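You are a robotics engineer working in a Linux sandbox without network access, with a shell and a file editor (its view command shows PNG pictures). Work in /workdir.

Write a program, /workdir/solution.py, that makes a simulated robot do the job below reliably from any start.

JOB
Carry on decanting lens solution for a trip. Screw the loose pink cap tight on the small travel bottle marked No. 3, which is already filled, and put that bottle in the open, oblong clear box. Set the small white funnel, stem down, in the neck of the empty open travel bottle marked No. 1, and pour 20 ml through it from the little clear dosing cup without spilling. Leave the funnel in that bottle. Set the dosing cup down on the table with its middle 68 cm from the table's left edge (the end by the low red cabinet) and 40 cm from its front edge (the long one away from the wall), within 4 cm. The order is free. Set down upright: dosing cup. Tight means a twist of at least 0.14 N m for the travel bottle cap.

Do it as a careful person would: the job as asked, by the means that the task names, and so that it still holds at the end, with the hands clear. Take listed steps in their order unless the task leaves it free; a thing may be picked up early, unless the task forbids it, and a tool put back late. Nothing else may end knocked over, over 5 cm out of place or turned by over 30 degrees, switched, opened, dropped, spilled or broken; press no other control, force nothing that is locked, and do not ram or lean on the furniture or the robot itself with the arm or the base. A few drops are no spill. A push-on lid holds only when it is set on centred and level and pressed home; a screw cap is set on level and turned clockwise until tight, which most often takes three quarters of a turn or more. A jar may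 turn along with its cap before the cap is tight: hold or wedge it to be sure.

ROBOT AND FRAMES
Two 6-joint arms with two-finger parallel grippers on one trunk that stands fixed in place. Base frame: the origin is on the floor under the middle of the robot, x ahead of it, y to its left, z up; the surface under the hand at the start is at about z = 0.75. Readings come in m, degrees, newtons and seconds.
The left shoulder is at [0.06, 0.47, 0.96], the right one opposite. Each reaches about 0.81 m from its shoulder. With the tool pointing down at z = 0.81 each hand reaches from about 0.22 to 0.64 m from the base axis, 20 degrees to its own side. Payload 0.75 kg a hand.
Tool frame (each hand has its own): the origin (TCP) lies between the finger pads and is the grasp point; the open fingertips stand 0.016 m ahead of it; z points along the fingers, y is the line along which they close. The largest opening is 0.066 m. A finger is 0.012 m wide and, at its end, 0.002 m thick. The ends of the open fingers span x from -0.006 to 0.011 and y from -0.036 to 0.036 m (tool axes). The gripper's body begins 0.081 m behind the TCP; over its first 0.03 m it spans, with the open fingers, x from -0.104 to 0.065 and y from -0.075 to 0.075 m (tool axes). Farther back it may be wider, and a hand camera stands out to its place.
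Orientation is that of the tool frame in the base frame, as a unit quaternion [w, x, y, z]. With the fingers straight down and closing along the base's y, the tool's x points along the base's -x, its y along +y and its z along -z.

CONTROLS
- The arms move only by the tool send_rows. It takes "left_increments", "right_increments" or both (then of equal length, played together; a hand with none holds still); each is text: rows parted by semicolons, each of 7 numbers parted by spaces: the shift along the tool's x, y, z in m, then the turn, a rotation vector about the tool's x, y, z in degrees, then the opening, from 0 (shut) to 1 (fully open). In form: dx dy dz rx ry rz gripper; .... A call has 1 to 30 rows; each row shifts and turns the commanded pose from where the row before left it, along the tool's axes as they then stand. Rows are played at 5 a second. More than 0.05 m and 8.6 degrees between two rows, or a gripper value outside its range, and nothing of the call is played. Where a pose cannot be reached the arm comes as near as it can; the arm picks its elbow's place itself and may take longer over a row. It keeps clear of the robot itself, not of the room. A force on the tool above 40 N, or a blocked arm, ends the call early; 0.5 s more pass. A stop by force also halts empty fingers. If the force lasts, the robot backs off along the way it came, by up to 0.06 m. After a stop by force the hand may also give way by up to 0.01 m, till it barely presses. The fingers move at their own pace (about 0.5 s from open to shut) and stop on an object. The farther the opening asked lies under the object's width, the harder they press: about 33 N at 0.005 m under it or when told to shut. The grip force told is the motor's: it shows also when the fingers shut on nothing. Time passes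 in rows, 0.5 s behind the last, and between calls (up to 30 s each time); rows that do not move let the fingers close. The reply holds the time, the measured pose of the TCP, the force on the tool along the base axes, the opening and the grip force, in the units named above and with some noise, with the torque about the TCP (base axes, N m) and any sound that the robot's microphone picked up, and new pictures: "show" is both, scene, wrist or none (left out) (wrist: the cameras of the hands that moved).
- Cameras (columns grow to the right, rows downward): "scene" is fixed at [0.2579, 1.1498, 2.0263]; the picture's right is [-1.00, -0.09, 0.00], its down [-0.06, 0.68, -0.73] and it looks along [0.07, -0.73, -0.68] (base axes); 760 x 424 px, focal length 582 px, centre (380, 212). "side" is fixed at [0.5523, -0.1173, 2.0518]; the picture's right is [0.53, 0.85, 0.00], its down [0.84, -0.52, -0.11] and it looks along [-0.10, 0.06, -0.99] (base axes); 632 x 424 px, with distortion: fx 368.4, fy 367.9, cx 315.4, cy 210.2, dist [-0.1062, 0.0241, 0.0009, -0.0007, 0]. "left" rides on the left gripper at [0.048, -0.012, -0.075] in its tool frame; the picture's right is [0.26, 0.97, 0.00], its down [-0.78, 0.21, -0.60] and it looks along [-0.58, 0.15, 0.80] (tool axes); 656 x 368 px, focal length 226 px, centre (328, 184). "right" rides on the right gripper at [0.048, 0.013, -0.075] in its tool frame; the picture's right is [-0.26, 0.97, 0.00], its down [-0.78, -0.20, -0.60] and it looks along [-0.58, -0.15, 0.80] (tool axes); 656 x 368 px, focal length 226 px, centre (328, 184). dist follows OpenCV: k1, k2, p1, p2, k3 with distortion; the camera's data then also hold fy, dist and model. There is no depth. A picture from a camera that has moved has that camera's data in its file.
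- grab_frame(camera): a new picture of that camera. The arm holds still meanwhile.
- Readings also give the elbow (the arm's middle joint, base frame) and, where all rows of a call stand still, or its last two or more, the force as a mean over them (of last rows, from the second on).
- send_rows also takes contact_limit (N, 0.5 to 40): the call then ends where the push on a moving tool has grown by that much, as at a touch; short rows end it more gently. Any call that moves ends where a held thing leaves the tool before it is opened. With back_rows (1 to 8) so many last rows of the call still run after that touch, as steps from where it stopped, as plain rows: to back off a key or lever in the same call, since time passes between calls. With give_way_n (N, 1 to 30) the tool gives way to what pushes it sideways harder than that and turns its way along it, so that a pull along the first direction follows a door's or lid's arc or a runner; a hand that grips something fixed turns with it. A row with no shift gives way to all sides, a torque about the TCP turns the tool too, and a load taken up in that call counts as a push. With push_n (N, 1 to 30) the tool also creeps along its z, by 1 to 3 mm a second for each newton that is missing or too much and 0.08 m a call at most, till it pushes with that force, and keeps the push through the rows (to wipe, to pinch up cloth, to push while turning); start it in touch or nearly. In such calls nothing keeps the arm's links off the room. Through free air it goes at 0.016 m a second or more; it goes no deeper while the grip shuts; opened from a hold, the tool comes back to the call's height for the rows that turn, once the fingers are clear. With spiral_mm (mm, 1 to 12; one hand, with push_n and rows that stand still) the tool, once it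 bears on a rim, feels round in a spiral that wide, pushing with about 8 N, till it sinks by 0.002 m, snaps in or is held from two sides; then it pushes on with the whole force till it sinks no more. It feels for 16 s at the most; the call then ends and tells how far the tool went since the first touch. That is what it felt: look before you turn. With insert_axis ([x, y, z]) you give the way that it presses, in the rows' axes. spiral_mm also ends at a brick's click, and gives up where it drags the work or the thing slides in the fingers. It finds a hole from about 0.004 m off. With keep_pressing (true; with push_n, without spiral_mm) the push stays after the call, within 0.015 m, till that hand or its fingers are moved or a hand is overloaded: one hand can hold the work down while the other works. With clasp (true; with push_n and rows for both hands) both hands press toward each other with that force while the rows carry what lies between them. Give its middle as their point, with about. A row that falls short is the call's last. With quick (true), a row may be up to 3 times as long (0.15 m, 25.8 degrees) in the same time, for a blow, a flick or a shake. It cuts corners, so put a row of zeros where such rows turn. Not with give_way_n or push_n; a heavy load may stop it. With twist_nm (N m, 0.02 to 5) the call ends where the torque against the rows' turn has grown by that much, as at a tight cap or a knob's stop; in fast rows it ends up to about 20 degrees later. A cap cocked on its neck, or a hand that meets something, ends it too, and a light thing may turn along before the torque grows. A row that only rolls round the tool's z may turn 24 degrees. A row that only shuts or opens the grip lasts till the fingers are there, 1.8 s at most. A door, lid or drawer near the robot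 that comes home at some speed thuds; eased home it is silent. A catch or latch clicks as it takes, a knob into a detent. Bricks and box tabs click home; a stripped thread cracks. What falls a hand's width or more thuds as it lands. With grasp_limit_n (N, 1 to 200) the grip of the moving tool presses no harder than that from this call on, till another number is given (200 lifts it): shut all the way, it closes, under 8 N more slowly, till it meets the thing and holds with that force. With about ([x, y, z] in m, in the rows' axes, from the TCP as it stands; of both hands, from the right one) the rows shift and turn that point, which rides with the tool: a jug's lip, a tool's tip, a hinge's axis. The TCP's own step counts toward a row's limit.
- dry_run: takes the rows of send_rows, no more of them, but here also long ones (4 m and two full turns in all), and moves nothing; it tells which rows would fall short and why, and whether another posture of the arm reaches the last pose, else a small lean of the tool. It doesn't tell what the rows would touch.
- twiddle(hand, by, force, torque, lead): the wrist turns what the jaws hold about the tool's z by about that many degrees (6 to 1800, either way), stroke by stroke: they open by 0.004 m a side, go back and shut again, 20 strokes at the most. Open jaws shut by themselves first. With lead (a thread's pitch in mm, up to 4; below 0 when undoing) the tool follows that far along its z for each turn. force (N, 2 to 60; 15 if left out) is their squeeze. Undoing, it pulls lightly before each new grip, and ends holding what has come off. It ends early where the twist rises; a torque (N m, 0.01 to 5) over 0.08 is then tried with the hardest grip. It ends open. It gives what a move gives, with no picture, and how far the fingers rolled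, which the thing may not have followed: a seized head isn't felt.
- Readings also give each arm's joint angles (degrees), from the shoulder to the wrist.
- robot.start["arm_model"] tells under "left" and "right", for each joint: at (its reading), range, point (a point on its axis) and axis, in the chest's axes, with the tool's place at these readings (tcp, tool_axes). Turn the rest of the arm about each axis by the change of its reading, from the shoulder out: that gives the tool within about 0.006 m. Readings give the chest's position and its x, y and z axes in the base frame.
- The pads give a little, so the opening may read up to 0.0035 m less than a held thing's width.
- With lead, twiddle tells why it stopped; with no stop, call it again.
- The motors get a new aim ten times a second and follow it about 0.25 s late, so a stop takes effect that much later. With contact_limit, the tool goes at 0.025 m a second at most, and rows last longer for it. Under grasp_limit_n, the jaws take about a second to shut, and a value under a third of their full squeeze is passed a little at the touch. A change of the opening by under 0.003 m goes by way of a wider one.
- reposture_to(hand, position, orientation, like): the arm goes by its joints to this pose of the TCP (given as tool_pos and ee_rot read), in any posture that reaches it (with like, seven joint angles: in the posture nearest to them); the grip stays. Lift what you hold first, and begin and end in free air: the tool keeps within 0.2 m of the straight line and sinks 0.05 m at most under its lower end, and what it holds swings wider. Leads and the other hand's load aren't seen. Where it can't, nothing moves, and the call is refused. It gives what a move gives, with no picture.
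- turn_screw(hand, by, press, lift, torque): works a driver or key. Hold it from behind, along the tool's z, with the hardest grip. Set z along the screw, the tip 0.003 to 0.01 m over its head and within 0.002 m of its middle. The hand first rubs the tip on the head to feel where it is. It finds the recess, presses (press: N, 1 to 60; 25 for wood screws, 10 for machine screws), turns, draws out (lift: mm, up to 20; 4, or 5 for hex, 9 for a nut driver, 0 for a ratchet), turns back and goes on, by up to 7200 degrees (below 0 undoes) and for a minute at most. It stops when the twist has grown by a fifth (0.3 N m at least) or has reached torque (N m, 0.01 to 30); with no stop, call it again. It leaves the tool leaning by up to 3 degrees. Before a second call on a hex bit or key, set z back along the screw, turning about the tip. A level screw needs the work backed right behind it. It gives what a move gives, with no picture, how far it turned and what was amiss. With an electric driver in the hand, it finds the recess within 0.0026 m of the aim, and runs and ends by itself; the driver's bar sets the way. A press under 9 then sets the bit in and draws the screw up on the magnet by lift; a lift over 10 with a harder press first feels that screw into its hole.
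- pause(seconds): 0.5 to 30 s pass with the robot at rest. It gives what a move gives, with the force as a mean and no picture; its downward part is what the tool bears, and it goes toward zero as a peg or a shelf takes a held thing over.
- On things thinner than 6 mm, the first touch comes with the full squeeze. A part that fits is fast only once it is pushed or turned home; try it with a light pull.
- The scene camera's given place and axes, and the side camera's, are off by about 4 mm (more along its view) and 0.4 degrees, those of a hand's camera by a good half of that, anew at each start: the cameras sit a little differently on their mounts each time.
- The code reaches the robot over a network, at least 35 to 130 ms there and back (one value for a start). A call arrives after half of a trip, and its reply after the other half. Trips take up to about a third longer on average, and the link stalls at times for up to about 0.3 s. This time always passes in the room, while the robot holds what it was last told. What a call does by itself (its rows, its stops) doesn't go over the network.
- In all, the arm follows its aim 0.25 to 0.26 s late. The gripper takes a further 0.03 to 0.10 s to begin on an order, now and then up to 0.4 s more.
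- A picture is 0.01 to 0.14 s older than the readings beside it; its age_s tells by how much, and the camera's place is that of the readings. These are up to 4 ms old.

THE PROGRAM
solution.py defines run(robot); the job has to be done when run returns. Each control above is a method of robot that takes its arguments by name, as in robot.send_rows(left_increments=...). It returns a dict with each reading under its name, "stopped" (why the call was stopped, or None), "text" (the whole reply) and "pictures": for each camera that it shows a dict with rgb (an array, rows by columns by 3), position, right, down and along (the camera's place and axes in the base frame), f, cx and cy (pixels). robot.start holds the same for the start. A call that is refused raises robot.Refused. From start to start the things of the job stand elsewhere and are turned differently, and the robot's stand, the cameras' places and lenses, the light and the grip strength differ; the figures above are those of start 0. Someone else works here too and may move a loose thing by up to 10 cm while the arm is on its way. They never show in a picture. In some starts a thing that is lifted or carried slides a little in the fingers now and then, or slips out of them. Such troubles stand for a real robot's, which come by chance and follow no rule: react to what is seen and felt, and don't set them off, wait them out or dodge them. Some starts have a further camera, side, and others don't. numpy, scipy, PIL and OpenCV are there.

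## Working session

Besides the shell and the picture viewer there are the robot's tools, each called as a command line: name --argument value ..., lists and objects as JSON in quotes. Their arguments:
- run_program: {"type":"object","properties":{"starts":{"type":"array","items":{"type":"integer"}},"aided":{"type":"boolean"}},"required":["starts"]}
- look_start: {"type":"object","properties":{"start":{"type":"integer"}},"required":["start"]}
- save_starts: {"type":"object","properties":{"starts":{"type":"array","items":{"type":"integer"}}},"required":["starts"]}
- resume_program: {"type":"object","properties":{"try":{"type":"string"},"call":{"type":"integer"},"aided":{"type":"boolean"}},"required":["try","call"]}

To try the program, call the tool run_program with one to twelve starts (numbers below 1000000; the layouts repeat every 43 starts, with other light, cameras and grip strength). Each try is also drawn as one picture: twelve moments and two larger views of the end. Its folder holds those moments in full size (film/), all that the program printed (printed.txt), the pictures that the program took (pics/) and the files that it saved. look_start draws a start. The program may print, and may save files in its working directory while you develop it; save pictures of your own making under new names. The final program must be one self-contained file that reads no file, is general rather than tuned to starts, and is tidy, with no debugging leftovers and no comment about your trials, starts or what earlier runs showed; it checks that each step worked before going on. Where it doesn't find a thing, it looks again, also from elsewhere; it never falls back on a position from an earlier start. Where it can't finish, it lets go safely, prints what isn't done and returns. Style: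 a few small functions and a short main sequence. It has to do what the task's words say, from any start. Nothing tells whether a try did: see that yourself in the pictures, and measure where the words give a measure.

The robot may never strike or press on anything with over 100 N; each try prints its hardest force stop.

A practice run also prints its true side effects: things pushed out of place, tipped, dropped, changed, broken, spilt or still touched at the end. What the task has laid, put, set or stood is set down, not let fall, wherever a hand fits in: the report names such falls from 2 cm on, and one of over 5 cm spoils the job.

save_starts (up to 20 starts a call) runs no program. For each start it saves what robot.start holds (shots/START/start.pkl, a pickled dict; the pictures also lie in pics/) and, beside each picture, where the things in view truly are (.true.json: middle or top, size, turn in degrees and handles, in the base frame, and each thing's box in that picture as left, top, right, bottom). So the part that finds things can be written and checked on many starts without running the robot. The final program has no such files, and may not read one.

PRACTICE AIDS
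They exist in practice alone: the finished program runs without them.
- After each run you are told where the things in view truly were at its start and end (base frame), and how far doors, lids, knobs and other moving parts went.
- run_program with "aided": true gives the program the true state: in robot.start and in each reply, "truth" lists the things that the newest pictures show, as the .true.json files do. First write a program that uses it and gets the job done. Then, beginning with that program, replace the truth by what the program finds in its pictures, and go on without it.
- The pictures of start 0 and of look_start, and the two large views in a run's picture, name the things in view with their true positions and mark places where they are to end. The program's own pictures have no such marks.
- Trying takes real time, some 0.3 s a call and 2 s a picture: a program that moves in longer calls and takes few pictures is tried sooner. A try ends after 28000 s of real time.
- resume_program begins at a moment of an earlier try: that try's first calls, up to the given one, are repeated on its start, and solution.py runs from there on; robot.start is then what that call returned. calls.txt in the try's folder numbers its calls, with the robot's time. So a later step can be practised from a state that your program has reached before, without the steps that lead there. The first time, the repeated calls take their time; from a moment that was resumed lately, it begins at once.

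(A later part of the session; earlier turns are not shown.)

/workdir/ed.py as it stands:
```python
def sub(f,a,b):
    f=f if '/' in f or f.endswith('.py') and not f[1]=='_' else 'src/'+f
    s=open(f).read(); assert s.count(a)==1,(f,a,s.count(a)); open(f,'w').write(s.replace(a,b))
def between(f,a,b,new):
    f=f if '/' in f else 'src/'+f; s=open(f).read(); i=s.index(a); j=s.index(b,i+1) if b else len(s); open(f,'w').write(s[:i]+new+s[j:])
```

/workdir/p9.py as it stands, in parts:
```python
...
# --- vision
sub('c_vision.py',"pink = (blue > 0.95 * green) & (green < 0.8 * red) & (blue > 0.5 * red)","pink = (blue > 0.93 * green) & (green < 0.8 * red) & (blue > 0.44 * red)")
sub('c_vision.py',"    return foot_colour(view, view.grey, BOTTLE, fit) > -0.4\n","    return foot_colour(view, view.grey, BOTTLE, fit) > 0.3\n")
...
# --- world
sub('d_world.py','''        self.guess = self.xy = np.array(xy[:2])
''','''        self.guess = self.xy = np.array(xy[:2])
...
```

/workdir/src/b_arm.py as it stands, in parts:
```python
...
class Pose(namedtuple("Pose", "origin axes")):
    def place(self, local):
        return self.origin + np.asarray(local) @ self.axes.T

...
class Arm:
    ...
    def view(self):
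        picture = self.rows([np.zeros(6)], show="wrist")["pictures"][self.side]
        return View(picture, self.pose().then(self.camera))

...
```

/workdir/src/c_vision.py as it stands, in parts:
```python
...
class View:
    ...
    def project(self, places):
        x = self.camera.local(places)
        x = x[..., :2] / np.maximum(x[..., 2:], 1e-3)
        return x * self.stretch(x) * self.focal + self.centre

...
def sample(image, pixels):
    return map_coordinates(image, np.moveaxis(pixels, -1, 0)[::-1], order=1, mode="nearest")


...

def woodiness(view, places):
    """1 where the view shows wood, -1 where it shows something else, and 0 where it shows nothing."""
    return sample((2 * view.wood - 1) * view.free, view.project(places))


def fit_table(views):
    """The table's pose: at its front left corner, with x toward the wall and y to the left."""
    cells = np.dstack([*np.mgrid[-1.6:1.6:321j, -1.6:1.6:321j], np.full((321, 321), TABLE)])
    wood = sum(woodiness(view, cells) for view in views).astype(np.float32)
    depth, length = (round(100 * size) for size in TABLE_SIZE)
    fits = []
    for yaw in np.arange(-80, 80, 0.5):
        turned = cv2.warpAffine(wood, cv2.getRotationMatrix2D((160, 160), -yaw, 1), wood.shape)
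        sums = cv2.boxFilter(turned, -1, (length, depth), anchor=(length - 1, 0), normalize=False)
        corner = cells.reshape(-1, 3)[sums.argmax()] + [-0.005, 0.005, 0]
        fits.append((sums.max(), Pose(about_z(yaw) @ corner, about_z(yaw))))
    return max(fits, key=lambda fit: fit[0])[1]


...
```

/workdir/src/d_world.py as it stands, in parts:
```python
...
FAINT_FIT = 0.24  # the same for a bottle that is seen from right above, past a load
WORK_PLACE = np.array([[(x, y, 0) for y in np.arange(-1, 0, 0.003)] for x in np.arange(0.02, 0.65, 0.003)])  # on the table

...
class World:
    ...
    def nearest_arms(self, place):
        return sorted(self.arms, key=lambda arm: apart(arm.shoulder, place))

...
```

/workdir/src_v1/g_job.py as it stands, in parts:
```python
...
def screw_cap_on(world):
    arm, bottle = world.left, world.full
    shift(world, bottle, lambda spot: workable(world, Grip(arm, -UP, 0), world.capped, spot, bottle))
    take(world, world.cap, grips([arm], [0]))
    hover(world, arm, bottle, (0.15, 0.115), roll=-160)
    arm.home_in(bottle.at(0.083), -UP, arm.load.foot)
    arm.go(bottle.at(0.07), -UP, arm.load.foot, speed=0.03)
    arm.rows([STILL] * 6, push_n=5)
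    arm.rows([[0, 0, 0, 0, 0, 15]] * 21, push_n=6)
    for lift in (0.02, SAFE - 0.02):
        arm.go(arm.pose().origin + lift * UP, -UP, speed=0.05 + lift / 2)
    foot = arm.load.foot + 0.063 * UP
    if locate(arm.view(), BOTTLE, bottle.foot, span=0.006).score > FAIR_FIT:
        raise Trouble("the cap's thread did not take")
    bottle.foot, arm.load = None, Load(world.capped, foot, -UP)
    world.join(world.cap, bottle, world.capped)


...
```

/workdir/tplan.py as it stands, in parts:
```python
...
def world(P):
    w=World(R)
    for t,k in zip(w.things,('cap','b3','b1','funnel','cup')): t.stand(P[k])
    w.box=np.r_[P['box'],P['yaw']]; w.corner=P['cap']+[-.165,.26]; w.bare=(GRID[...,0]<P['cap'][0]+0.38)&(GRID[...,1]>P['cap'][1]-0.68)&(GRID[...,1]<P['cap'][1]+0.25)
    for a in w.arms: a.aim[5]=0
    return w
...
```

```bash
cd /workdir; cat src/e_search.py src/f_handling.py
```

```text
# ---------------------------------------------------------------- searching

def seen_load(view, tool, load):
    """The load as the hand's camera sees it: it may have slid, or swung about the finger pads."""
    thing, foot, up = load
    view = view.pinkness() if thing.shape is CAP else view
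    fit = snap(view, thing.shape, tool.place(foot), tool.axes @ up, 4)
    slipped = max((locate(view, thing.shape, tool.place(swing @ foot), tool.axes @ swing @ up, 0.008, 6)
                   for swing in map(about_y, (0, -12, 12, -24, 24))), key=lambda fit: fit.score)
    trust = np.clip((fit.score - FAIR_FIT) / 0.3, 0, 1)
    if slipped.score > max(fit.score + 0.15, FAIR_FIT):
        fit, trust = slipped, 1
    return Load(thing, foot + trust * (tool.local(fit.foot) - foot), unit(up + trust * (fit.axis @ tool.axes - up)))


def feel_load(arm):
    """Make sure that the hand still has its load. The fingers' gap also tells how far the tapered cup has slid."""
    thing, foot, up = arm.load
    gap, before = arm.read("finger_gap"), arm.gap
    if gap < 0.5 * thing.width - 0.004:
        arm.load = None
        raise Trouble(f"{thing.name} is not in the hand")
    if thing.shape is CUP:
        arm.load, arm.gap = Load(thing, foot + up * (before - gap) / CUP_TAPER, up), gap


def check_load(arm):
    """See how the load sits in the hand. Returns the view past it."""
    view, tool = arm.view(), arm.pose()
    feel_load(arm)
    if angle(arm.up, -UP) < 48:  # a flatter hand has no wood behind its load
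        arm.load = seen_load(view, tool, arm.load)
    view.hide(arm.load.thing.shape, tool.place(arm.load.foot), tool.axes @ arm.load.up)
    return view


def look_at(world, arm, place, tilt=35, roll=0, far=0.0):
    """A hand's view of a place, past its upright load if it has one. None if the arm cannot get there."""
    leans = [*range(tilt, 56, 10), *range(tilt - 10, 14, -10), 0] if tilt else [0]
    bearings = [(leaning(lean, roll), None if lean else roll) for lean in leans]
    for up, roll in [(arm.load.up, arm.roll)] if arm.load else bearings:
        distance = max(far, (TABLE + SAFE + arm.hang(up) - place[2]) / -up[2])
        point = np.array([0, 0.35 * distance + 0.025 if arm.load else 0, distance])
        if world.room(arm, arm.posture(place, up, point, roll), 0.066) > 0:
            world.use(arm).travel(place, up, point, roll)
            return check_load(arm) if arm.load else arm.view()
    return None


def fixed_views(world):
    for arm in world.arms:
        arm.park()
    return [View(world.robot.grab_frame(camera=camera)["pictures"][camera])
            for camera in ("scene", "side") if camera in world.robot.start["pictures"]]


def survey(world, turn):
    """Views of the whole work place from the fixed cameras and, in each turn differently, from the hands."""
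    views = fixed_views(world)
    if world.table is None:
        world.table = fit_table(views)
        world.grid = world.table.place(WORK_PLACE)
    for arm, side in zip(world.arms, (1, -1)):
        own = [look_at(world, arm, on_table((x - 0.03 * turn, side * (y - 0.05 * turn))), 25 - 5 * turn, far=0.3)
               for x, y in ((0.36, 0.52), (0.45, 0.3), (0.33, 0.1), (0.55, 0.07))]
        if all(own) and not world.sightings:
            seat_camera(arm, [view.picture for view in own])
        views += filter(None, own)
    return views


def likeness(grid, views, shape):
    """A map of how well a standing shape suits all views, each of which may be off by a little."""
    votes, weights = np.zeros((2, *grid.shape[:2]))
    for view in views:
        inside = sample(view.free, view.project(grid + shape[:, 1].mean() * UP)) > 0.5
        scores, seen = np.zeros((2, *inside.shape))
        scores[inside], seen[inside] = score_spots(view, shape, grid[inside])
        votes += cv2.dilate(scores, cv2.getStructuringElement(cv2.MORPH_ELLIPSE, (13, 13))) * seen ** 2
        weights += seen ** 3
    return cv2.GaussianBlur(votes / (weights + 0.7), (0, 0), 2)


def greyness(grid, views, height):
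    """A map of how grey the table looks at a height: -1 for bare wood."""
    pixels = [view.project(grid + height * UP) for view in views]
    return (sum(sample(view.grey, p) for view, p in zip(views, pixels))
            / (sum(sample(view.free, p) for view, p in zip(views, pixels)) + 0.3))


def peak(grid, scores, radius):
    """The best place on a map, which is then struck off it."""
    place = grid.reshape(-1, 3)[scores.argmax()]
    scores[np.linalg.norm(grid - place, axis=2) < radius] = -np.inf
    return place


def sees_box(world, arm, place):
    """Whether a hand finds the box near a place. If so, its place is renewed."""
    view = look_at(world, arm, on_table(place), 25, far=0.3)
    box, score = fit_box(view, place) if view else (None, 0)
    found = score > (0.4 if arm.load else 0.55)  # a load hides a part of it
    if found:
        world.box = box
    return found


def check_box(world):
    """Look at the box anew, first with a hand that brings something. It is lost only if both hands were free."""
    arms = [] if world.box is None else sorted(world.nearest_arms(world.box), key=lambda arm: not arm.load)
    if not any(sees_box(world, arm, world.box) for arm in arms) and not (world.left.load or world.right.load):
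        world.box = None
    if world.box is None:
        raise Trouble("cannot find the box")


def grey_patches(grid, views, height, size):
    """A map of how much greyer it is within a patch than around it."""
    grey = greyness(grid, views, height)
    return cv2.GaussianBlur(grey, (0, 0), size / 0.012) - 0.5 * cv2.GaussianBlur(grey, (0, 0), size / 0.0048)


def find_box(world, views):
    scores = grey_patches(world.grid, views, 0.03, 0.144)
    for _ in range(4):
        place = peak(world.grid, scores, 0.1)
        if any(sees_box(world, arm, place) for arm in world.nearest_arms(place)):
            return


def recognise(world, arm, place, wanted, tilt=0):
    """Look at a place from close by, and take note if one of the wanted things rests there with some tilt."""
    view = look_at(world, arm, place + 0.025 * UP)
    twins = {world.full, world.empty} if {world.full, world.empty} <= set(wanted) else ()
    axes = [about_z(heading) @ about_y(tilt) @ UP for heading in range(0, 360 if tilt else 1, 20)]
    for span in (0.015, 0.035) if view else ():
        guesses = [(thing, thing.rest(place - 0.6 * thing.height * axis, axis), axis)
                   for thing in wanted for axis in axes]
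        fits = [(locate(view, thing.shape, foot, axis, span, 3 + tilt / 6), thing) for thing, foot, axis in guesses]
        for fit, thing in sorted(fits, key=lambda pair: -pair[0].score):
            mistaken = (thing in twins and is_filled(view, fit) != (thing is world.full)
                        or thing is world.cup and top_colour(view, view.shade, CUP, fit) > 125  # a jar with a white lid
                        or tilt and abs(angle(fit.axis, UP) - tilt) > 8)
            if fit.score > SURE_FIT and world.suits(view, thing, fit) and not mistaken:
                thing.stand(fit.foot, tilt, fit.axis)
                world.sight(arm, view, thing, fit)
                return True
    return False


def find_standing(world, views):
    maps = {thing: likeness(world.grid, views, thing.shape) for thing in world.missing()}
    for _ in range(len(maps) + 3):
        wanted = world.missing()
        if wanted:
            scores = np.where(world.gap(world.grid) > 0.015, np.max([maps[thing] for thing in wanted], axis=0), -1)
            place = peak(world.grid, scores, 0.025)
            for scores_of_one in maps.values():
                scores_of_one[np.isinf(scores)] = -1
            any(recognise(world, arm, place, wanted) for arm in world.nearest_arms(place))


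def find_fallen(world, views, thing):
    scores = np.where(world.gap(world.grid) > 0.01, grey_patches(world.grid, views, 0.02, 0.05), -9)
    if thing.mark:
        scores -= np.linalg.norm(world.grid[..., :2] - thing.mark.xy, axis=2)
    for _ in range(3):
        place = peak(world.grid, scores, 0.04)
        if any(recognise(world, arm, place, [thing], thing.fallen) for arm in world.nearest_arms(place)):
            return


def find_missing(world):
    """Search, with other views in each turn, till the box and all things are recognised."""
    for turn in range(3):
        if not world.missing() and world.box is not None:
            return
        if turn:
            with suppress(Trouble):
                empty_hands(world)
        views = survey(world, turn)
        world.bare = greyness(world.grid, views, 0) < -0.3
        if world.box is None:
            find_box(world, views)
        find_standing(world, views)
        for thing in world.missing():
            if thing.fallen:
                find_fallen(world, views, thing)


def regroup(world):
    """After a mishap: get the hands clear, see what is still in its place and search for the rest."""
    for arm in world.arms:
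        arm.rise()
        if arm.load:
            with suppress(Trouble):
                feel_load(arm)
        if not arm.load:
            arm.grip(0.066)
    for thing in world.things:
        if thing.foot is not None and not any(
                world.sees(arm, thing, look_at(world, arm, thing.at(0.025)), least=FAINT_FIT if arm.load else FAIR_FIT)
                for arm in world.nearest_arms(thing.foot)):
            thing.foot = None
    with suppress(Trouble):
        check_box(world)
    find_missing(world)


def measure_edge(world, outward, spots):
    """Correct the table's place with a hand's close look at one of some spots on an edge, all in the table's axes."""
    across = np.multiply.outer(np.arange(-0.12, 0.12, 0.01), np.cross(outward, UP))[:, None]
    lines = across + np.multiply.outer(np.arange(-0.1, 0.1, 0.004), outward)
    for spot, (tilt, far) in product(spots, ((15, 0.3), (25, 0.38))):
        place = world.table.place(spot)
        if place[0] > STAND[0] + 0.08 or abs(place[1]) > STAND_HALF_WIDTH + 0.08:
            view = look_at(world, world.nearest_arms(place)[0], place, tilt, far=far)
            end = view and wood_end(view, world.table.place(spot + lines))
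            if end is not None:
                world.table = world.table.then(Pose(world.table.local(end) * np.abs(outward), np.eye(3)))
                return


def sort_out(world):
    """Undo what first looks can get wrong: the bottles mixed up, or two things in one place."""
    full, empty = world.full, world.empty
    if np.mean(full.mark.filled) < np.mean(empty.mark.filled):
        (full.foot, full.mark), (empty.foot, empty.mark) = (empty.foot, empty.mark), (full.foot, full.mark)
    for thing in [thing for thing in world.things if world.gap(thing.foot, thing, "box") < 0.005]:
        thing.foot = None
    world.need(*world.things)


def take_stock(world):
    """Find everything, show each arm the things from several sides, and measure the table."""
    find_missing(world)
    world.need(*world.things)
    for arm in world.arms:
        near = sorted(world.things, key=lambda thing: apart(thing.foot, arm.shoulder))
        for middle, tilt, roll in [(near[0], 0, -90), (near[0], 0, 90), *((thing, 25, 0) for thing in near[1:4])]:
            view = look_at(world, arm, middle.at(0.025), tilt, roll)
            for thing in world.things:
                if view and apart(thing.foot, middle.foot) < 0.22 and sample(view.free, view.project([thing.foot]))[0]:
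                    world.sees(arm, thing, view, span=0.025)
    for thing in world.things:
        thing.foot = thing.rest(thing.mark.xy - thing.shape[:, 1].mean() * thing.axis[:2], thing.axis)
    sort_out(world)
    check_box(world)
    measure_edge(world, [-1, 0, 0], [(0, -y, 0) for y in (0.68, 1.1, 1.2, 0.3, 0.15)])
    measure_edge(world, [0, 1, 0], [(x, 0, 0) for x in (0.33, 0.15)])
# ---------------------------------------------------------------- handling

APPROACH = 0.07  # the last stretch to a thing, along the fingers
STILL = np.zeros(6)

Grip = namedtuple("Grip", "arm up roll")


def grips(arms, tilts):
    """Ways to hold a thing: leaning outward by one of some tilts, or straight down at any roll."""
    return [Grip(arm, leaning(tilt), roll) for tilt in tilts for arm in arms
            for roll in ((None,) if tilt else (0, -40, 40, -80, 80, -120, 120))]


def sideways_grips(arms, tilts):
    """Ways to hold a thing with the hand leaning to the left or the right."""
    return [Grip(arm, leaning(tilt), roll) for roll in (-45, 45, -80, 80, -115, 115) for tilt in tilts for arm in arms]


def aligned_grips(arms, thing, height, turns):
    """Ways to take a fallen thing across its axis, with the camera's side toward its foot unless the hand is rolled.

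    Each turn is a lean toward its top, a lean to its side and a roll.
    """
    heading = about_z(np.degrees(np.arctan2(thing.axis[1], thing.axis[0])))
    for (lean, side, roll), arm in product(turns, arms):
        axes = heading @ Rotation.from_euler("XYZ", [side, 180 + lean, roll], degrees=True).as_matrix()
        posture = arm.posture(thing.at(height) - HAND * axes[:, 2], -UP, -HAND * UP, 0)
        if posture is not None:
            forearm = arm.chain((posture + arm.offsets) * [1, 1, 1, 0, 0, 0]).axes
            twist, _, spin = Rotation.from_matrix(forearm.T @ axes).as_euler("ZYZ", degrees=True)
            if abs(twist) < 75:
                yield Grip(arm, axes[2], np.clip(spin - arm.offsets[5], -170, 170))


def held(arm):
    return Grip(arm, arm.load.up, arm.roll)


def reachable(world, grip, place, opening, *but, short=0.0):
    """Whether a hand has the reach and the room to come to a place, from above and along its fingers."""
    arm, up, roll = grip
    above = on_table(place, SAFE + 0.025 + min(place[2] - TABLE, 0.06))
    stations = [(above, 0)] + [(place, back) for back in np.linspace(short, APPROACH, 3)]
    return all(world.room(arm, arm.posture(place, up, back * UP, roll), opening, *but) > 0.005
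               for place, back in stations)


def workable(world, grip, thing, foot, *but):
    """Whether a hand can take a standing thing from a place or put it there."""
    but += ("box",) if thing is world.capped else ()  # its cap stands higher than the box's rim
    return reachable(world, grip, foot + thing.waist * UP, thing.opening, thing, *but)


def first_workable(world, choice, thing, foot, *but):
    return next((grip for grip in choice if workable(world, grip, thing, foot, *but)), None)


def free_spot(world, thing, near, usable):
    """The nearest bare spot of the table that is usable, even if it is missed by a little."""
    bare = cv2.erode(world.bare.astype(np.uint8), np.ones((19, 19)), borderValue=0) > 0
    spots = world.grid[::5, ::5][(bare & (world.gap(world.grid, thing) > thing.width / 2 + 0.03))[::5, ::5]]
    lost = [other.mark.xy for other in world.missing() if other.mark]
    for spot in sorted(spots, key=lambda spot: apart(spot, near)):
        misses = (spot + about_z(turn) @ [0.01, 0, 0] for turn in (0, 90, 180, 270))
        if all(apart(spot, xy) > 0.12 for xy in lost) and all(map(usable, misses)):
            return spot
    raise NoRoom(f"there is no room for {thing.name}")


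def close_in(world, grip, thing, height, opening, short=0.002):
    """Bring the open fingers round a thing at some height of it, with the TCP a little short of its axis."""
    arm, up, roll = grip
    world.confirm(arm, thing, look_at(world, arm, thing.at(thing.height / 2), 25))
    arm.travel(thing.at(height), up, APPROACH * UP, roll)
    world.confirm(arm, thing, arm.view())
    arm.grip(opening)
    arm.move(thing.at(height), 0.03 * UP, speed=0.06)
    arm.move(thing.at(height), short * UP, speed=0.04, within=0.0015)


def pick(world, grip, thing):
    arm = grip.arm
    close_in(world, grip, thing, thing.waist, thing.opening)
    tool, level = arm.pose(), np.array([1, 0, 1])  # the closing fingers centre the thing
    arm.load, thing.foot = Load(thing, tool.local(thing.foot) * level, unit(thing.axis @ tool.axes * level)), None
    for force in (7, thing.force):
        arm.grip(0, force)
    arm.rise()
    check_load(arm)


def release(arm, opening):
    """Open the fingers and draw them back the way they came."""
    arm.grip(opening)
    arm.load = None
    arm.move(arm.pose().origin, APPROACH * UP, speed=0.06)
    arm.grip(0.066)


def set_down(world, arm, foot):
    world.use(arm).travel(foot + 0.025 * UP, arm.load.up, arm.load.foot, arm.roll)
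    check_load(arm)
    for height, speed in ((0.008, 0.05), (-0.002, 0.025)):
        arm.carry(foot + height * UP, speed=speed)
    arm.load.thing.stand(foot)
    release(arm, arm.load.thing.opening)


def put_aside(world, arm, usable=lambda spot: True):
    """Stand the load on the usable spot that is nearest to where it came from."""
    thing = arm.load.thing
    spot = free_spot(world, thing, thing.mark.xy, lambda spot: workable(world, held(arm), thing, spot) and usable(spot))
    set_down(world, arm, spot)
    world.confirm(arm, thing, look_at(world, arm, thing.at(0.025)))


def empty_hands(world, but=None):
    for arm in world.arms:
        if arm.load and arm.load.thing is not but:
            put_aside(world, arm)


def shift(world, thing, usable):
    """Move a thing to the nearest usable spot, unless it stands on one."""
    world.need(thing)
    for arm in world.arms:
        if arm.load and (arm.load.thing is thing or not usable(thing.foot)):
            put_aside(world, arm, usable if arm.load.thing is thing else lambda spot: True)
    if not usable(thing.foot):
        arms = world.nearest_arms(thing.foot)
        choice = [grip for grip in grips(arms, (25, 15, 35, 0, 45)) + sideways_grips(arms, (25,))
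                  if workable(world, grip, thing, thing.foot)]
        spot = free_spot(world, thing, thing.foot,
                         lambda spot: usable(spot) and first_workable(world, choice, thing, spot))
        grip = first_workable(world, choice, thing, spot)
        pick(world, grip, thing)
        set_down(world, grip.arm, spot)
        world.confirm(grip.arm, thing, grip.arm.view())


def fetch_by_stem(world, funnel):
    """Lift the fallen funnel by its stem, and lay it down where a hand has room to right it."""
    height, opening, short = 0.016, 0.024, 0.011  # the fingertips just reach round the stem
    turns = product((0, -15, 12, -28), (0, 15, -15, 25, -25), (0, 180))
    grip = next((grip for grip in aligned_grips(world.nearest_arms(funnel.foot), funnel, height, turns)
                 if reachable(world, grip, funnel.at(height), opening, funnel, short=short)), None)
    if not grip:
        raise NoRoom(f"there is no way to grip {funnel.name}")
    arm = grip.arm
    spot = free_spot(world, funnel, funnel.foot, lambda spot: (
        spot[0] > STAND[0] + 0.17 and apart(spot, arm.shoulder) < 0.43 and world.gap(spot, funnel) > 0.1
        and reachable(world, grip, spot + 0.02 * UP, opening, funnel)))
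    close_in(world, grip, funnel, height, opening, short)
    arm.grip(0, 10)
    funnel.foot = None
    arm.travel(on_table(spot, arm.pose().origin[2] - TABLE), grip.up, roll=grip.roll)
    release(arm, opening)
    recognise(world, arm, spot, [funnel], funnel.fallen)


def righting_grip(world, thing):
    """A grip on a fallen thing with which it stands upright once the hand leans outward."""
    world.need(thing)
    choice = aligned_grips(world.nearest_arms(thing.foot), thing, thing.waist, product((40, 33, 20, 10, 0), [0], [0]))
    return next((grip for grip in choice if reachable(world, grip, thing.at(thing.waist), thing.opening, thing)), None)


def pick_fallen(world, thing):
    if thing is world.funnel and not righting_grip(world, thing):
        fetch_by_stem(world, thing)
    grip = righting_grip(world, thing)
    if not grip:
        raise NoRoom(f"there is no way to right {thing.name}")
    pick(world, grip, thing)
    grip.arm.go(grip.arm.perch, grip.arm.load.up, -HAND * UP, speed=0.12)


def take(world, thing, choice, serves=lambda grip: True):
    """Get a thing into a hand, with one of a choice of grips that serves for what comes next."""
    for fallen in [other for other in world.things if other.foot is not None and other.tilt]:
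        empty_hands(world)
        pick_fallen(world, fallen)
    empty_hands(world, but=thing)
    flattest = max(angle(grip.up, -UP) for grip in choice)
    for arm in world.arms:
        if arm.load and angle(arm.load.up, -UP) < flattest + 6 and serves(held(arm)):
            return arm
    choice = list(filter(serves, choice))
    shift(world, thing, lambda spot: first_workable(world, choice, thing, spot))
    grip = first_workable(world, choice, thing, thing.foot)
    if not grip:
        raise NoRoom(f"there is no way to grip {thing.name}")
    pick(world, grip, thing)
    return grip.arm


def hover(world, arm, target, height):
    """Bring the load over a target, and see just where both are."""
    world.use(arm).carry(target.at(height), speed=0.12, within=0.005)
    world.confirm(arm, target, check_load(arm), FAINT_FIT)


def goes_at_neck(world, arm, bottle, height, shifts):
    """Set the load gently on a bottle's neck, where it has hardly any play, anew for each shift of the aim (mm).

    The camera tells the neck's direction better than its distance. That follows from where the rim is met.
    """
    rim = 0
    for inward, aside in np.array(shifts) / 1000:
        hover(world, arm, bottle, height)
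        sight = bottle.at(bottle.height) - arm.pose().then(arm.camera).origin
        bottle.foot += sight / sight[2] * (rim - bottle.at(bottle.height)[2]) if rim else 0
        across = unit(arm.pose().axes[:, 0] * [1, 1, 0])
        arm.home_in(bottle.at(0.0785) + inward * across + aside * np.cross(UP, across))
        yield bool(rim)
        rim = max(rim, arm.load_foot()[2])
```

```bash
cd /workdir; cat src/g_job.py; cat t78.py; cat tplan.py; cat ed.py
```

```text
# ---------------------------------------------------------------- the job

TIGHT, WRIST_FRICTION = 0.21, 0.07  # N m: the twist for the cap, with a margin, and what the wrist reads beyond it
BOX_SPACE = BOX_FLOOR + CAPPED[-1, 1] * UP
CUP_GOAL = np.array([0.40, -0.68, 0])  # from the table's front left corner
POUR_TILTS = (55, 50, 45)
DOSE = 20  # ml, which is less than the cup holds
DOSE_TIP, TIP_PER_ML = 70, 2  # how far the cup is tipped for the dose, and how much farther for each ml more


def put_cap_on(world, arm, bottle):
    shifts = [(0, 0), (0, 0), (0, 1.5), (0, -1.5), (1.5, 0), (-1.5, 0)]
    for _ in goes_at_neck(world, arm, bottle, 0.115, shifts):
        arm.rows([STILL] * 8, push_n=5)
        if arm.load_foot()[2] < TABLE + 0.074:
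            return
    raise Trouble("the cap does not go over the neck")


def screw_cap_on(world):
    world.need(world.full)
    arm, bottle = world.nearest_arms(world.table.place(CAP_SIDE))[0], world.full
    shift(world, bottle, lambda spot: workable(world, Grip(arm, -UP, 0), world.capped, spot, bottle))
    take(world, world.cap, grips([arm], [0]), lambda grip: grip.arm is arm)
    arm.travel(bottle.at(0.15), arm.load.up, arm.load.foot, roll=-160)
    hover(world, arm, bottle, 0.15)
    put_cap_on(world, arm, bottle)
    arm.rows([[0, 0, 0, 0, 0, 15]] * 21, push_n=6)
    for lift in (0.02, SAFE - 0.02):
        arm.move(arm.pose().origin + lift * UP, speed=0.05 + lift / 2)
    if locate(arm.view(), BOTTLE, bottle.foot, span=0.006).score > FAINT_FIT:
        raise Trouble("the cap did not take hold of the bottle")
    bottle.foot, arm.load = None, Load(world.capped, arm.load.foot - 0.063 * arm.load.up, arm.load.up)
    world.join(world.cap, bottle, world.capped)


def twist_home(arm):
    """Turn the hand on till the torque shows that the cap is tight."""
    torque = 0
    for _ in range(3):
        stop = arm.rows([[0, 0, 0, 0, 0, 3.5]] * 28, twist_nm=max(TIGHT - torque, 0.05))["stopped"] or ""
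        torque = max(arm.read("moment")[2] - WRIST_FRICTION, 0)
        feel_load(arm)
        if "torque" in stop or torque > TIGHT:
            return
    raise Trouble("the cap did not come tight")


def tighten_cap(world):
    """The right hand holds the bottle in the air while the left one turns the cap."""
    left, right = world.arms
    take(world, world.capped, grips([left], [0]), lambda grip: grip.arm is left)
    world.use(left).travel(np.array([0.33, 0.12, 1.0]), -UP, roll=-140)
    check_load(left)
    body = left.pose().place(left.load.foot + 0.026 * left.load.up)
    right.go(body, leaning(90), 0.12 * UP)
    try:
        for back, speed in ((0.06, 0.1), (-0.002, 0.05)):
            right.move(body, back * UP, speed=speed, within=0.003)
        right.grip(0, 200)
        if abs(right.gap - world.capped.width) > 0.007:
            raise Trouble("the right hand has no good hold of the bottle")
        twist_home(left)
    finally:
        right.forget_aim()
        right.grip(0.066)
        right.move(right.pose().origin, 0.12 * UP, speed=0.1)
        right.park()


def cap_in_box(world, arm):
    """Whether a hand sees something pink in the box, or right over it."""
    view = look_at(world, arm, on_table(world.box), 15, far=0.25)
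    inside = Pose(on_table(world.box), about_z(world.box[2])).place(np.mgrid[-1:1:29j, -1:1:15j, 0:1:9j].T * BOX_SPACE)
    return view and sample(view.pink, view.project(inside)).mean() > 0.004


def pack_bottle(world):
    def spot_for(grip):
        spots = (on_table(world.box, 0.002) + along * about_z(world.box[2])[:, 0] for along in (0, -0.03, 0.03))
        return next((spot for spot in spots if workable(world, grip, bottle, spot)), None)

    bottle = world.capped
    world.need(bottle)
    check_box(world)
    arm = take(world, bottle, grips(world.nearest_arms(world.box), (25, 35, 15, 45, 0, 50, 55)),
               lambda grip: spot_for(grip) is not None)
    check_box(world)
    spot = spot_for(held(arm))
    if spot is None:
        raise NoRoom("the box is out of reach")
    set_down(world, arm, spot)
    check_box(world)
    beside = np.any(np.abs((spot - world.box) @ about_z(world.box[2]))[:2] > BOX_SPACE[:2])
    if beside or not any(cap_in_box(world, arm) for arm in world.nearest_arms(world.box)):
        raise Trouble("the bottle is not in the box")
    world.things.remove(bottle)


def lookouts(grip, bottle):
    """Places for the cup from which the hand's camera has the bottle in view, the best one first."""
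    back = 0.005 * (angle(grip.up, -UP) - 25) * unit((grip.arm.shoulder - bottle.foot) * [1, 1, 0])
    return [bottle.at(SAFE) + share * back for share in (1, 0.9, 0.8, 0.7)]


def pours(world, grip):
    """Whether a grip on the cup serves for pouring, which needs a wrist that is not quite straight."""
    arm, up, roll = grip
    bottle, waist = world.funnelled, world.cup.waist * UP
    return (roll is None and angle(up, -UP) > 40 and workable(world, grip, world.cup, bottle.at(SAFE), bottle)
            and abs(arm.posture(bottle.at(SAFE) + waist, up)[4]) > 4
            and world.room(arm, arm.posture(lookouts(grip, bottle)[0] + waist, up, -0.015 * UP), 0.035) > 0)


def free_cup(world):
    """Move the cup if the bottle, with the funnel in it, would keep the pouring hand from it."""
    world.need(world.cup, world.empty)
    later = copy(world)
    later.join(world.funnel, world.empty, world.funnelled)
    choice = [grip for grip in grips(world.nearest_arms(world.cup.foot), POUR_TILTS) if pours(later, grip)]
    shift(world, world.cup, lambda spot: first_workable(later, choice, world.cup, spot))


def put_stem_in(world, arm, bottle):
    shifts = [(0.4, 0.2), (0.4, 0.2), (0.8, 0.2), (0, 0.3), (1, 0),
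              (0.4, 0.7), (-0.3, 0), (0.4, -0.4), (1.3, 0.3), (-0.3, 0.8)]
    for rim_known in goes_at_neck(world, arm, bottle, 0.1, shifts):
        check_load(arm)
        if apart(arm.load_foot(), bottle.foot) > 0.007:
            break
        if arm.load_foot()[2] < bottle.at(0.077 if rim_known else 0.076)[2]:
            return
    raise Trouble("the funnel's stem does not find the neck")


def sees_funnel_seated(world, arm):
    whole = world.funnelled
    view = look_at(world, arm, whole.at(whole.height / 2), 25)
    return world.sees(arm, whole, view) and locate(view, FUNNEL, whole.at(SEATED), span=0.006).score > FAIR_FIT


def seat_funnel(world):
    funnel, bottle, whole = world.funnel, world.empty, world.funnelled
    if whole not in world.things:
        world.need(funnel, bottle)
        arms = world.nearest_arms(bottle.foot)
        arm = take(world, funnel, grips(arms, (25, 32, 18)) + sideways_grips(arms, (25,)) + grips(arms, (12.5,)),
                   lambda grip: angle(grip.up, -UP) > 10 and workable(world, grip, funnel, bottle.at(SEATED), bottle))
        hover(world, arm, bottle, SAFE)
        put_stem_in(world, arm, bottle)
        for above in (0.01, 0.001):
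            arm.nudge(arm.turns_to(bottle.at(SEATED + above)))
        world.join(funnel, bottle, whole)
        release(arm, funnel.opening)
    if whole.foot is None or not any(sees_funnel_seated(world, arm) for arm in world.nearest_arms(whole.foot)):
        world.things = [funnel, bottle] + [thing for thing in world.things if thing is not whole]
        raise Trouble("the funnel is not in the bottle")


def tipped(load, tip):
    """With the cup tipped by rolling the hand: the vertical, and the place for the funnel's mouth, in tool axes.

    That place is a little behind the lip, because a slow stream clings to the cup's wall.
    """
    steep = load.up[2] ** 2
    up = about_z(np.degrees(np.arccos(np.clip((np.cos(np.radians(tip)) - steep) / (1 - steep), -1, 1)))) @ load.up
    downhill, ahead = (v / max(np.linalg.norm(v), 0.3)
                       for v in (load.up * (up @ load.up) - up, load.up - up * (up @ load.up)))
    lip = load.foot + CUP[-1, 1] * load.up + CUP[-1, 0] * downhill
    return up, lip - 0.003 * ahead - np.interp(tip, [0, 20, 35, 55, 80], [0.06, 0.05, 0.035, 0.026, 0.02]) * up


def tip_cup(arm, mouth, most):
    """Tip the cup over the funnel's mouth, let it run out that far, and right it."""
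    for tip in (0, 12, 21, *np.linspace(33, most, 4)):
        feel_load(arm)
        arm.go(mouth, *tipped(arm.load, tip), speed=0.04 if tip else 0.1, within=0.003 if tip < 30 else np.inf)
    arm.rows([STILL] * 15)
    for tip in (55, 28, 0):
        arm.go(mouth + 0.008 * UP, *tipped(arm.load, tip), speed=0.1)


def read_dose(world, arm):
    """Look at the bottle past the cup: where it stands, and how many ml are in it."""
    bottle, (_, foot, up) = world.funnelled, arm.load
    place = min(lookouts(held(arm), bottle), key=lambda place: arm.posture(place, up, foot) is None)
    world.use(arm).travel(place, up, foot)
    view = check_load(arm)
    world.confirm(arm, bottle, view)
    return liquid_level(view, locate(view, bottle.shape, bottle.foot, span=0.006)) * ML_PER_M


def pour(world):
    cup, bottle = world.cup, world.funnelled
    world.need(cup, bottle)
    arm = take(world, cup, grips(world.nearest_arms(cup.foot) if cup.foot is not None else world.arms, POUR_TILTS),
               lambda grip: pours(world, grip))
    dose = read_dose(world, arm)
    while not world.tip or dose < DOSE + 0.4 and world.tip < 86:
        tip = world.tip + TIP_PER_ML * np.clip(DOSE + 1 - dose, 1, 4) if world.tip else DOSE_TIP
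        tip_cup(arm, bottle.at(bottle.height), tip)
        world.tip = tip
        dose = read_dose(world, arm)
    if dose < DOSE - 1:
        raise Trouble(f"only {dose:.0f} ml can be seen in the bottle")


def park_cup(world):
    cup, middle = world.cup, world.table.place(CUP_GOAL)
    goal = max([middle] + [middle + about_z(turn) @ [0.012, 0, 0] for turn in range(0, 360, 45)],
               key=lambda spot: min(world.gap(spot, cup), 0.1))
    if cup.foot is None or apart(cup.foot, goal) > 0.012:
        arm = take(world, cup, grips(world.nearest_arms(goal), (35, 25, 45, 15, 0, 50, 55)),
                   lambda grip: workable(world, grip, cup, goal))
        set_down(world, arm, goal)
        world.confirm(arm, cup, arm.view())


def clear_hands(world):
    empty_hands(world)
    for arm in world.arms:
        arm.park()


def attempt(world, step):
    """Whether a step worked within a few tries, with a fresh look at everything before each new one."""
    world.least_bend = ELBOW_BENT
    for again in range(4):
        try:
            if again:
                regroup(world)
            step(world)
            return True
        except (Trouble, ValueError, world.robot.Refused) as trouble:
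            print(f"{step.__name__}: {trouble}")
            world.least_bend -= 7 if isinstance(trouble, NoRoom) else 3
    return False


def run(robot):
    world = World(robot)
    ready = attempt(world, take_stock)
    for part, steps in (("capping and packing bottle No. 3", (screw_cap_on, tighten_cap, pack_bottle)),
                        ("pouring into bottle No. 1", (free_cup, seat_funnel, pour)),
                        ("setting the dosing cup in its place", (park_cup,))):
        if not (ready and all(attempt(world, step) for step in steps)):
            print(f"Not done: {part}")
    if not attempt(world, clear_hands):
        print("Not done: clearing the hands")
from d2 import *
import os,time
E=[]
for s in sorted(map(int,filter(str.isdigit,os.listdir('shots')))):
    st,T=shot(s); t=[t for t in T if t['name']=='table']
    if not t: continue
    t=t[0]; yaw=t['yaw']+90; true=Pose(np.array(t['top'])+about_z(yaw)@[-0.45,0.47,0],about_z(yaw)); t0=time.time(); row=[]
    for cams in (('scene','side'),('scene',)):
        P=fit_table([View(st['pictures'][c]) for c in cams if c in st['pictures']]); d=true.to(P)
        row.append('%5.1f %s %s'%(np.degrees(np.arctan2(d.axes[1,0],d.axes[0,0])),mm(d.origin[:2]).round().astype(int),mm(d.place(CUP_GOAL)-CUP_GOAL)[:2].round().astype(int)))
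    print(s,' | '.join(row))
print(time.time()-t0)
exec(open("d2.py").read())
import time
A=pickle.load(open('layouts.pkl','rb')); L0=load(18,0)[0]
class R: start=L0
def world(P):
    w=World(R)
    for t,k in zip(w.things,('cap','b3','b1','funnel','cup')): t.stand(P[k])
    w.box=np.r_[P['box'],P['yaw']]; w.corner=P['cap']+[-.165,.26]; w.bare=(GRID[...,0]<P['cap'][0]+0.38)&(GRID[...,1]>P['cap'][1]-0.68)&(GRID[...,1]<P['cap'][1]+0.25)
    for a in w.arms: a.aim[5]=0
    return w
def name(g): return '%s%.0f%s'%(g.arm.side[0],angle(g.up,-UP),'' if not g.roll else '/%d'%g.roll)
OUT=[]
def pick(world,grip,thing):
    OUT.append(thing.name.split()[-1][:3]+':'+name(grip)); grip.arm.load=Load(thing,-thing.waist*grip.up,grip.up); grip.arm.at=thing.foot; thing.foot=None; grip.arm.roll=grip.roll
def set_down(world,arm,foot):
    OUT.append('->%.0f'%(100*apart(arm.at,foot))); arm.load.thing.stand(foot); arm.load=None
World.sees=lambda *a,**k:True; check_box=lambda w:None; look_at=lambda *a,**k:None
Arm.view=lambda a:None
Arm.pose=lambda a:Pose(a.at,np.eye(3))
class Done(Exception): pass
_take=take
def take(*a):
    w.arm=_take(*a); raise Done
def upto(step):
  for w.least_bend in (50,44,38,32):
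    try: return step(w)
    except Done: OUT.append('|'); return w.arm
    except NoRoom: OUT.append('RELAX')
  raise Trouble('none')
def plan(w):
    arm=upto(screw_cap_on); w.join(w.cap,w.full,w.capped); w.capped.foot=None; arm.load=Load(w.capped,0.083*UP,-UP); arm.at=np.array([.33,.12,1]); arm.roll=0
    arm=upto(pack_bottle); arm.load=None; w.things.remove(w.capped)
    upto(free_cup); arm=upto(seat_funnel); arm.load=None; w.join(w.funnel,w.empty,w.funnelled)
    b=w.funnelled; arm=upto(pour); arm.at=b.foot; rooms=[]
    for roll in (0,21,45,70,80):
        rooms.append(w.room(arm,arm.posture(b.at(b.height),*tipped(arm.load,roll)),0.035))
    OUT.append('room %.0f'%(1e3*min(rooms))); upto(park_cup)
if __name__=='__main__':
  for s,P in A.items():
    OUT.clear(); t0=time.time(); w=world(P)
    try: plan(w)
    except Trouble as e: OUT.append('TROUBLE '+str(e))
    print(s,' '.join(OUT),'%.0fs'%(time.time()-t0))
def sub(f,a,b):
    f=f if '/' in f or f.endswith('.py') and not f[1]=='_' else 'src/'+f
    s=open(f).read(); assert s.count(a)==1,(f,a,s.count(a)); open(f,'w').write(s.replace(a,b))
def between(f,a,b,new):
    f=f if '/' in f else 'src/'+f; s=open(f).read(); i=s.index(a); j=s.index(b,i+1) if b else len(s); open(f,'w').write(s[:i]+new+s[j:])
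```

```bash
cd /workdir; cat d2.py; grep -n "corner\|GRID" exp/devwrap.py exp/common.py exp/hooks.py src/*.py | cut -c1-160; python3 - <<'E'
from ed import *
sub('g_job.py','world.nearest_arms(world.table.place(CAP_SIDE))[0], world.full','world.left, world.full')
between('c_vision.py','def woodiness','def fit_table','''def woodiness(view, places):
    """1 where the view shows the table's wood, -1 where it shows something else, and 0 where it shows nothing."""
    red, green, _ = cv2.split(cv2.GaussianBlur(view.rgb, (0, 0), 1.2))
    hue = green / (red + 1)
    wood = view.wood & (hue > np.median(hue[view.wood]) - 0.08) if view.wood.any() else view.wood
    return sample((2 * wood - 1) * view.free, view.project(places))


''')
sub('d_world.py','''WORK_PLACE = np.array([[(x, y, 0) for y in np.arange(-1, 0, 0.003)] for x in np.arange(0.02, 0.65, 0.003)])  # on the table''','''WORK_PLACE = np.mgrid[0.02:0.65:0.003, -1:0:0.003, 0:1][..., 0].transpose(1, 2, 0)  # spots, in the table's axes''')
E
python3 build.py final; python3 t78.py
```

```text
import pickle,glob,json,sys
exec(''.join(open(p).read()+'\n' for p in sorted(glob.glob('/workdir/src/*.py'))))
from sheet import sheet
np.set_printoptions(precision=4,suppress=True,linewidth=170)
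def mm(v): return np.round(np.asarray(v)*1e3,1)
def load(run,start='*'):
    d=glob.glob(f'/workdir/runs/{run:03d}_start{start}')[0]
    L=pickle.load(open(d+'/log.pkl','rb'))
    for r in L:
        for c,p in r['pictures'].items(): p['rgb']=cv2.imdecode(p['rgb'],1)[...,::-1].copy()
    return L
def shot(s):
    st=pickle.load(open(f'/workdir/shots/{s}/start.pkl','rb'))
    T={}
    for c in st['pictures']:
        for t in json.load(open(f'/workdir/shots/{s}/pics/000_{c}.true.json'))['things']:
            T[(t['name'],tuple(t.get('centre',t.get('top'))))]=t
    return st,list(T.values())
def logview(r,side):
    a=Arm(None,side,r); d=r['arms'][side]; a.offsets=np.array(d['offsets']); a.camera=Pose(*map(np.array,d['camera']))
    return a,View(r['pictures'][side],a.pose().then(a.camera))
def zoom(view,centre,r,size=500):
    z=size/(2*r); M=np.array([[z,0,size/2-z*centre[0]],[0,z,size/2-z*centre[1]]])
    return cv2.warpAffine(view.picture['rgb'][...,::-1].copy(),M,(size,size),flags=cv2.INTER_CUBIC),M
def dots(im,M,px,col):
    for p in px: cv2.circle(im,tuple(np.round(M@[*p,1]).astype(int).tolist()),1,col,-1)
exp/devwrap.py:48:      box=None if w.box is None else w.box.tolist(),corner=None if w.corner is None else w.corner.tolist(),bare=None if w.bare is None else cv
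exp/devwrap.py:57:    w.things=[getattr(w,n) for n in S['things']]; w.box=S['box'] and np.array(S['box']); w.corner=S['corner'] and np.array(S['corner'])
src/c_vision.py:4:FINGERTIPS = np.array([[0.0083, -0.0335, 0.016], [0.0080, 0.0335, 0.016]])  # their inner corners
src/c_vision.py:82:    for corner, side, slant in zip(shape, sides, slants[1:]):
src/c_vision.py:84:        r, z = (corner + side * (np.arange(count)[:, None] + 0.5) / count).T
src/c_vision.py:221:    corners = Pose(on_table(box), about_z(box[2])).place(np.vstack([ring * BOX_RIM, ring * BOX_FLOOR]))
src/c_vision.py:222:    hull = cv2.convexHull(view.project(corners).astype(np.float32))[:, 0]
src/c_vision.py:246:    """The table's pose: at its front left corner, with x toward the wall and y to the left."""
src/c_vision.py:254:        corner = cells.reshape(-1, 3)[sums.argmax()] + [-0.005, 0.005, 0]
src/c_vision.py:255:        fits.append((sums.max(), Pose(about_z(yaw) @ corner, about_z(yaw))))
src/c_vision.py:268:    """The inner corners of the open fingertips: they stay dark while the background changes."""
src/c_vision.py:271:    corners = []
src/c_vision.py:272:    for corner, outward in (((234, 96), (1, -1)), ((382, 134), (-0.3, -1))):
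src/c_vision.py:273:        patch = cv2.resize(red[corner[1]:corner[1] + 40, corner[0]:corner[0] + 40], None, fx=4, fy=4)
src/c_vision.py:274:        dark = np.argwhere(patch < np.percentile(patch, [4, 60]).mean())[:, ::-1] / 4 - 0.375 + corner
src/c_vision.py:275:        corners.append(dark[np.argmax(dark @ outward)])
src/c_vision.py:276:    return np.array(corners) if side == "left" else np.array(corners)[::-1] * [-1, 1] + [red.shape[1] - 1, 0]
src/g_job.py:5:CUP_GOAL = np.array([0.40, -0.68, 0])  # from the table's front left corner
1533 lines
0   0.0 [ 0 -5] [ 0 -5] |   0.0 [ 0 -5] [ 0 -5]
1   0.0 [10 -5] [10 -5] |   0.0 [ 10 -25] [ 10 -25]
2   0.0 [10 -5] [10 -5] |   0.0 [10 -5] [10 -5]
3   0.0 [10 -5] [10 -5] |   0.0 [20 -5] [20 -5]
4   0.0 [10 -5] [10 -5] |   0.0 [20 -5] [20 -5]
5  -0.5 [13 -6] [  8 -10] |   0.0 [ 10 -25] [ 10 -25]
6   0.0 [10 -5] [10 -5] |   0.0 [10 15] [10 15]
7   0.0 [ 0 -5] [ 0 -5] |   0.0 [0 5] [0 5]
8   0.0 [ 0 -5] [ 0 -5] |   0.0 [ 0 -5] [ 0 -5]
9   0.0 [20 -5] [20 -5] |   0.0 [10 -5] [10 -5]
10   0.0 [10 -5] [10 -5] |   0.0 [10 -5] [10 -5]
11   0.0 [0 5] [0 5] |   0.0 [ 0 25] [ 0 25]
12   0.0 [ 0 -5] [ 0 -5] |   0.0 [10 -5] [10 -5]
13   0.0 [10 -5] [10 -5] |   0.0 [10 15] [10 15]
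14   0.0 [10 -5] [10 -5] |   0.0 [0 5] [0 5]
15   0.0 [10 -5] [10 -5] |   0.0 [30 -5] [30 -5]
16   0.0 [10 -5] [10 -5] |   0.0 [20 -5] [20 -5]
17   0.0 [ 0 15] [ 0 15] |   0.0 [ 0 15] [ 0 15]
18   0.0 [ 0 -5] [ 0 -5] |   0.0 [ 0 -5] [ 0 -5]
19   0.0 [10 -5] [10 -5] |   0.0 [10  5] [10  5]
20   0.0 [10  5] [10  5] |   0.0 [0 5] [0 5]
21   0.0 [ 0 -5] [ 0 -5] |   0.0 [0 5] [0 5]
22   0.0 [ 0 -5] [ 0 -5] |   0.0 [0 5] [0 5]
23   0.0 [0 5] [0 5] |   0.0 [ 0 -5] [ 0 -5]
24   0.0 [0 5] [0 5] |   0.0 [0 5] [0 5]
25   0.0 [10 -5] [10 -5] |   0.0 [10  5] [10  5]
26   0.0 [10 -5] [10 -5] |   0.0 [10 25] [10 25]
27   0.0 [10 -5] [10 -5] |   0.0 [ 0 -5] [ 0 -5]
28   0.0 [10 -5] [10 -5] |   0.0 [10 -5] [10 -5]
29   0.0 [10 -5] [10 -5] |   0.0 [ 0 -5] [ 0 -5]
30   0.0 [10 -5] [10 -5] |   0.0 [10 -5] [10 -5]
31   0.0 [10 -5] [10 -5] |   0.0 [  0 -15] [  0 -15]
32   0.0 [ 0 -5] [ 0 -5] |   0.0 [-10  -5] [-10  -5]
36   0.0 [0 5] [0 5] |   0.0 [ 0 -5] [ 0 -5]
39   0.0 [0 5] [0 5] |   0.0 [0 5] [0 5]
79   0.0 [ 0 -5] [ 0 -5] |   0.0 [ 0 -5] [ 0 -5]
82   0.0 [ 0 -5] [ 0 -5] |   0.0 [-10  -5] [-10  -5]
122   1.0 [-8 -2] [4 6] |   2.0 [-15 -18] [ 9 -4]
125   0.0 [ 0 -5] [ 0 -5] |   0.0 [ 0 -5] [ 0 -5]
0.495835542678833
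```

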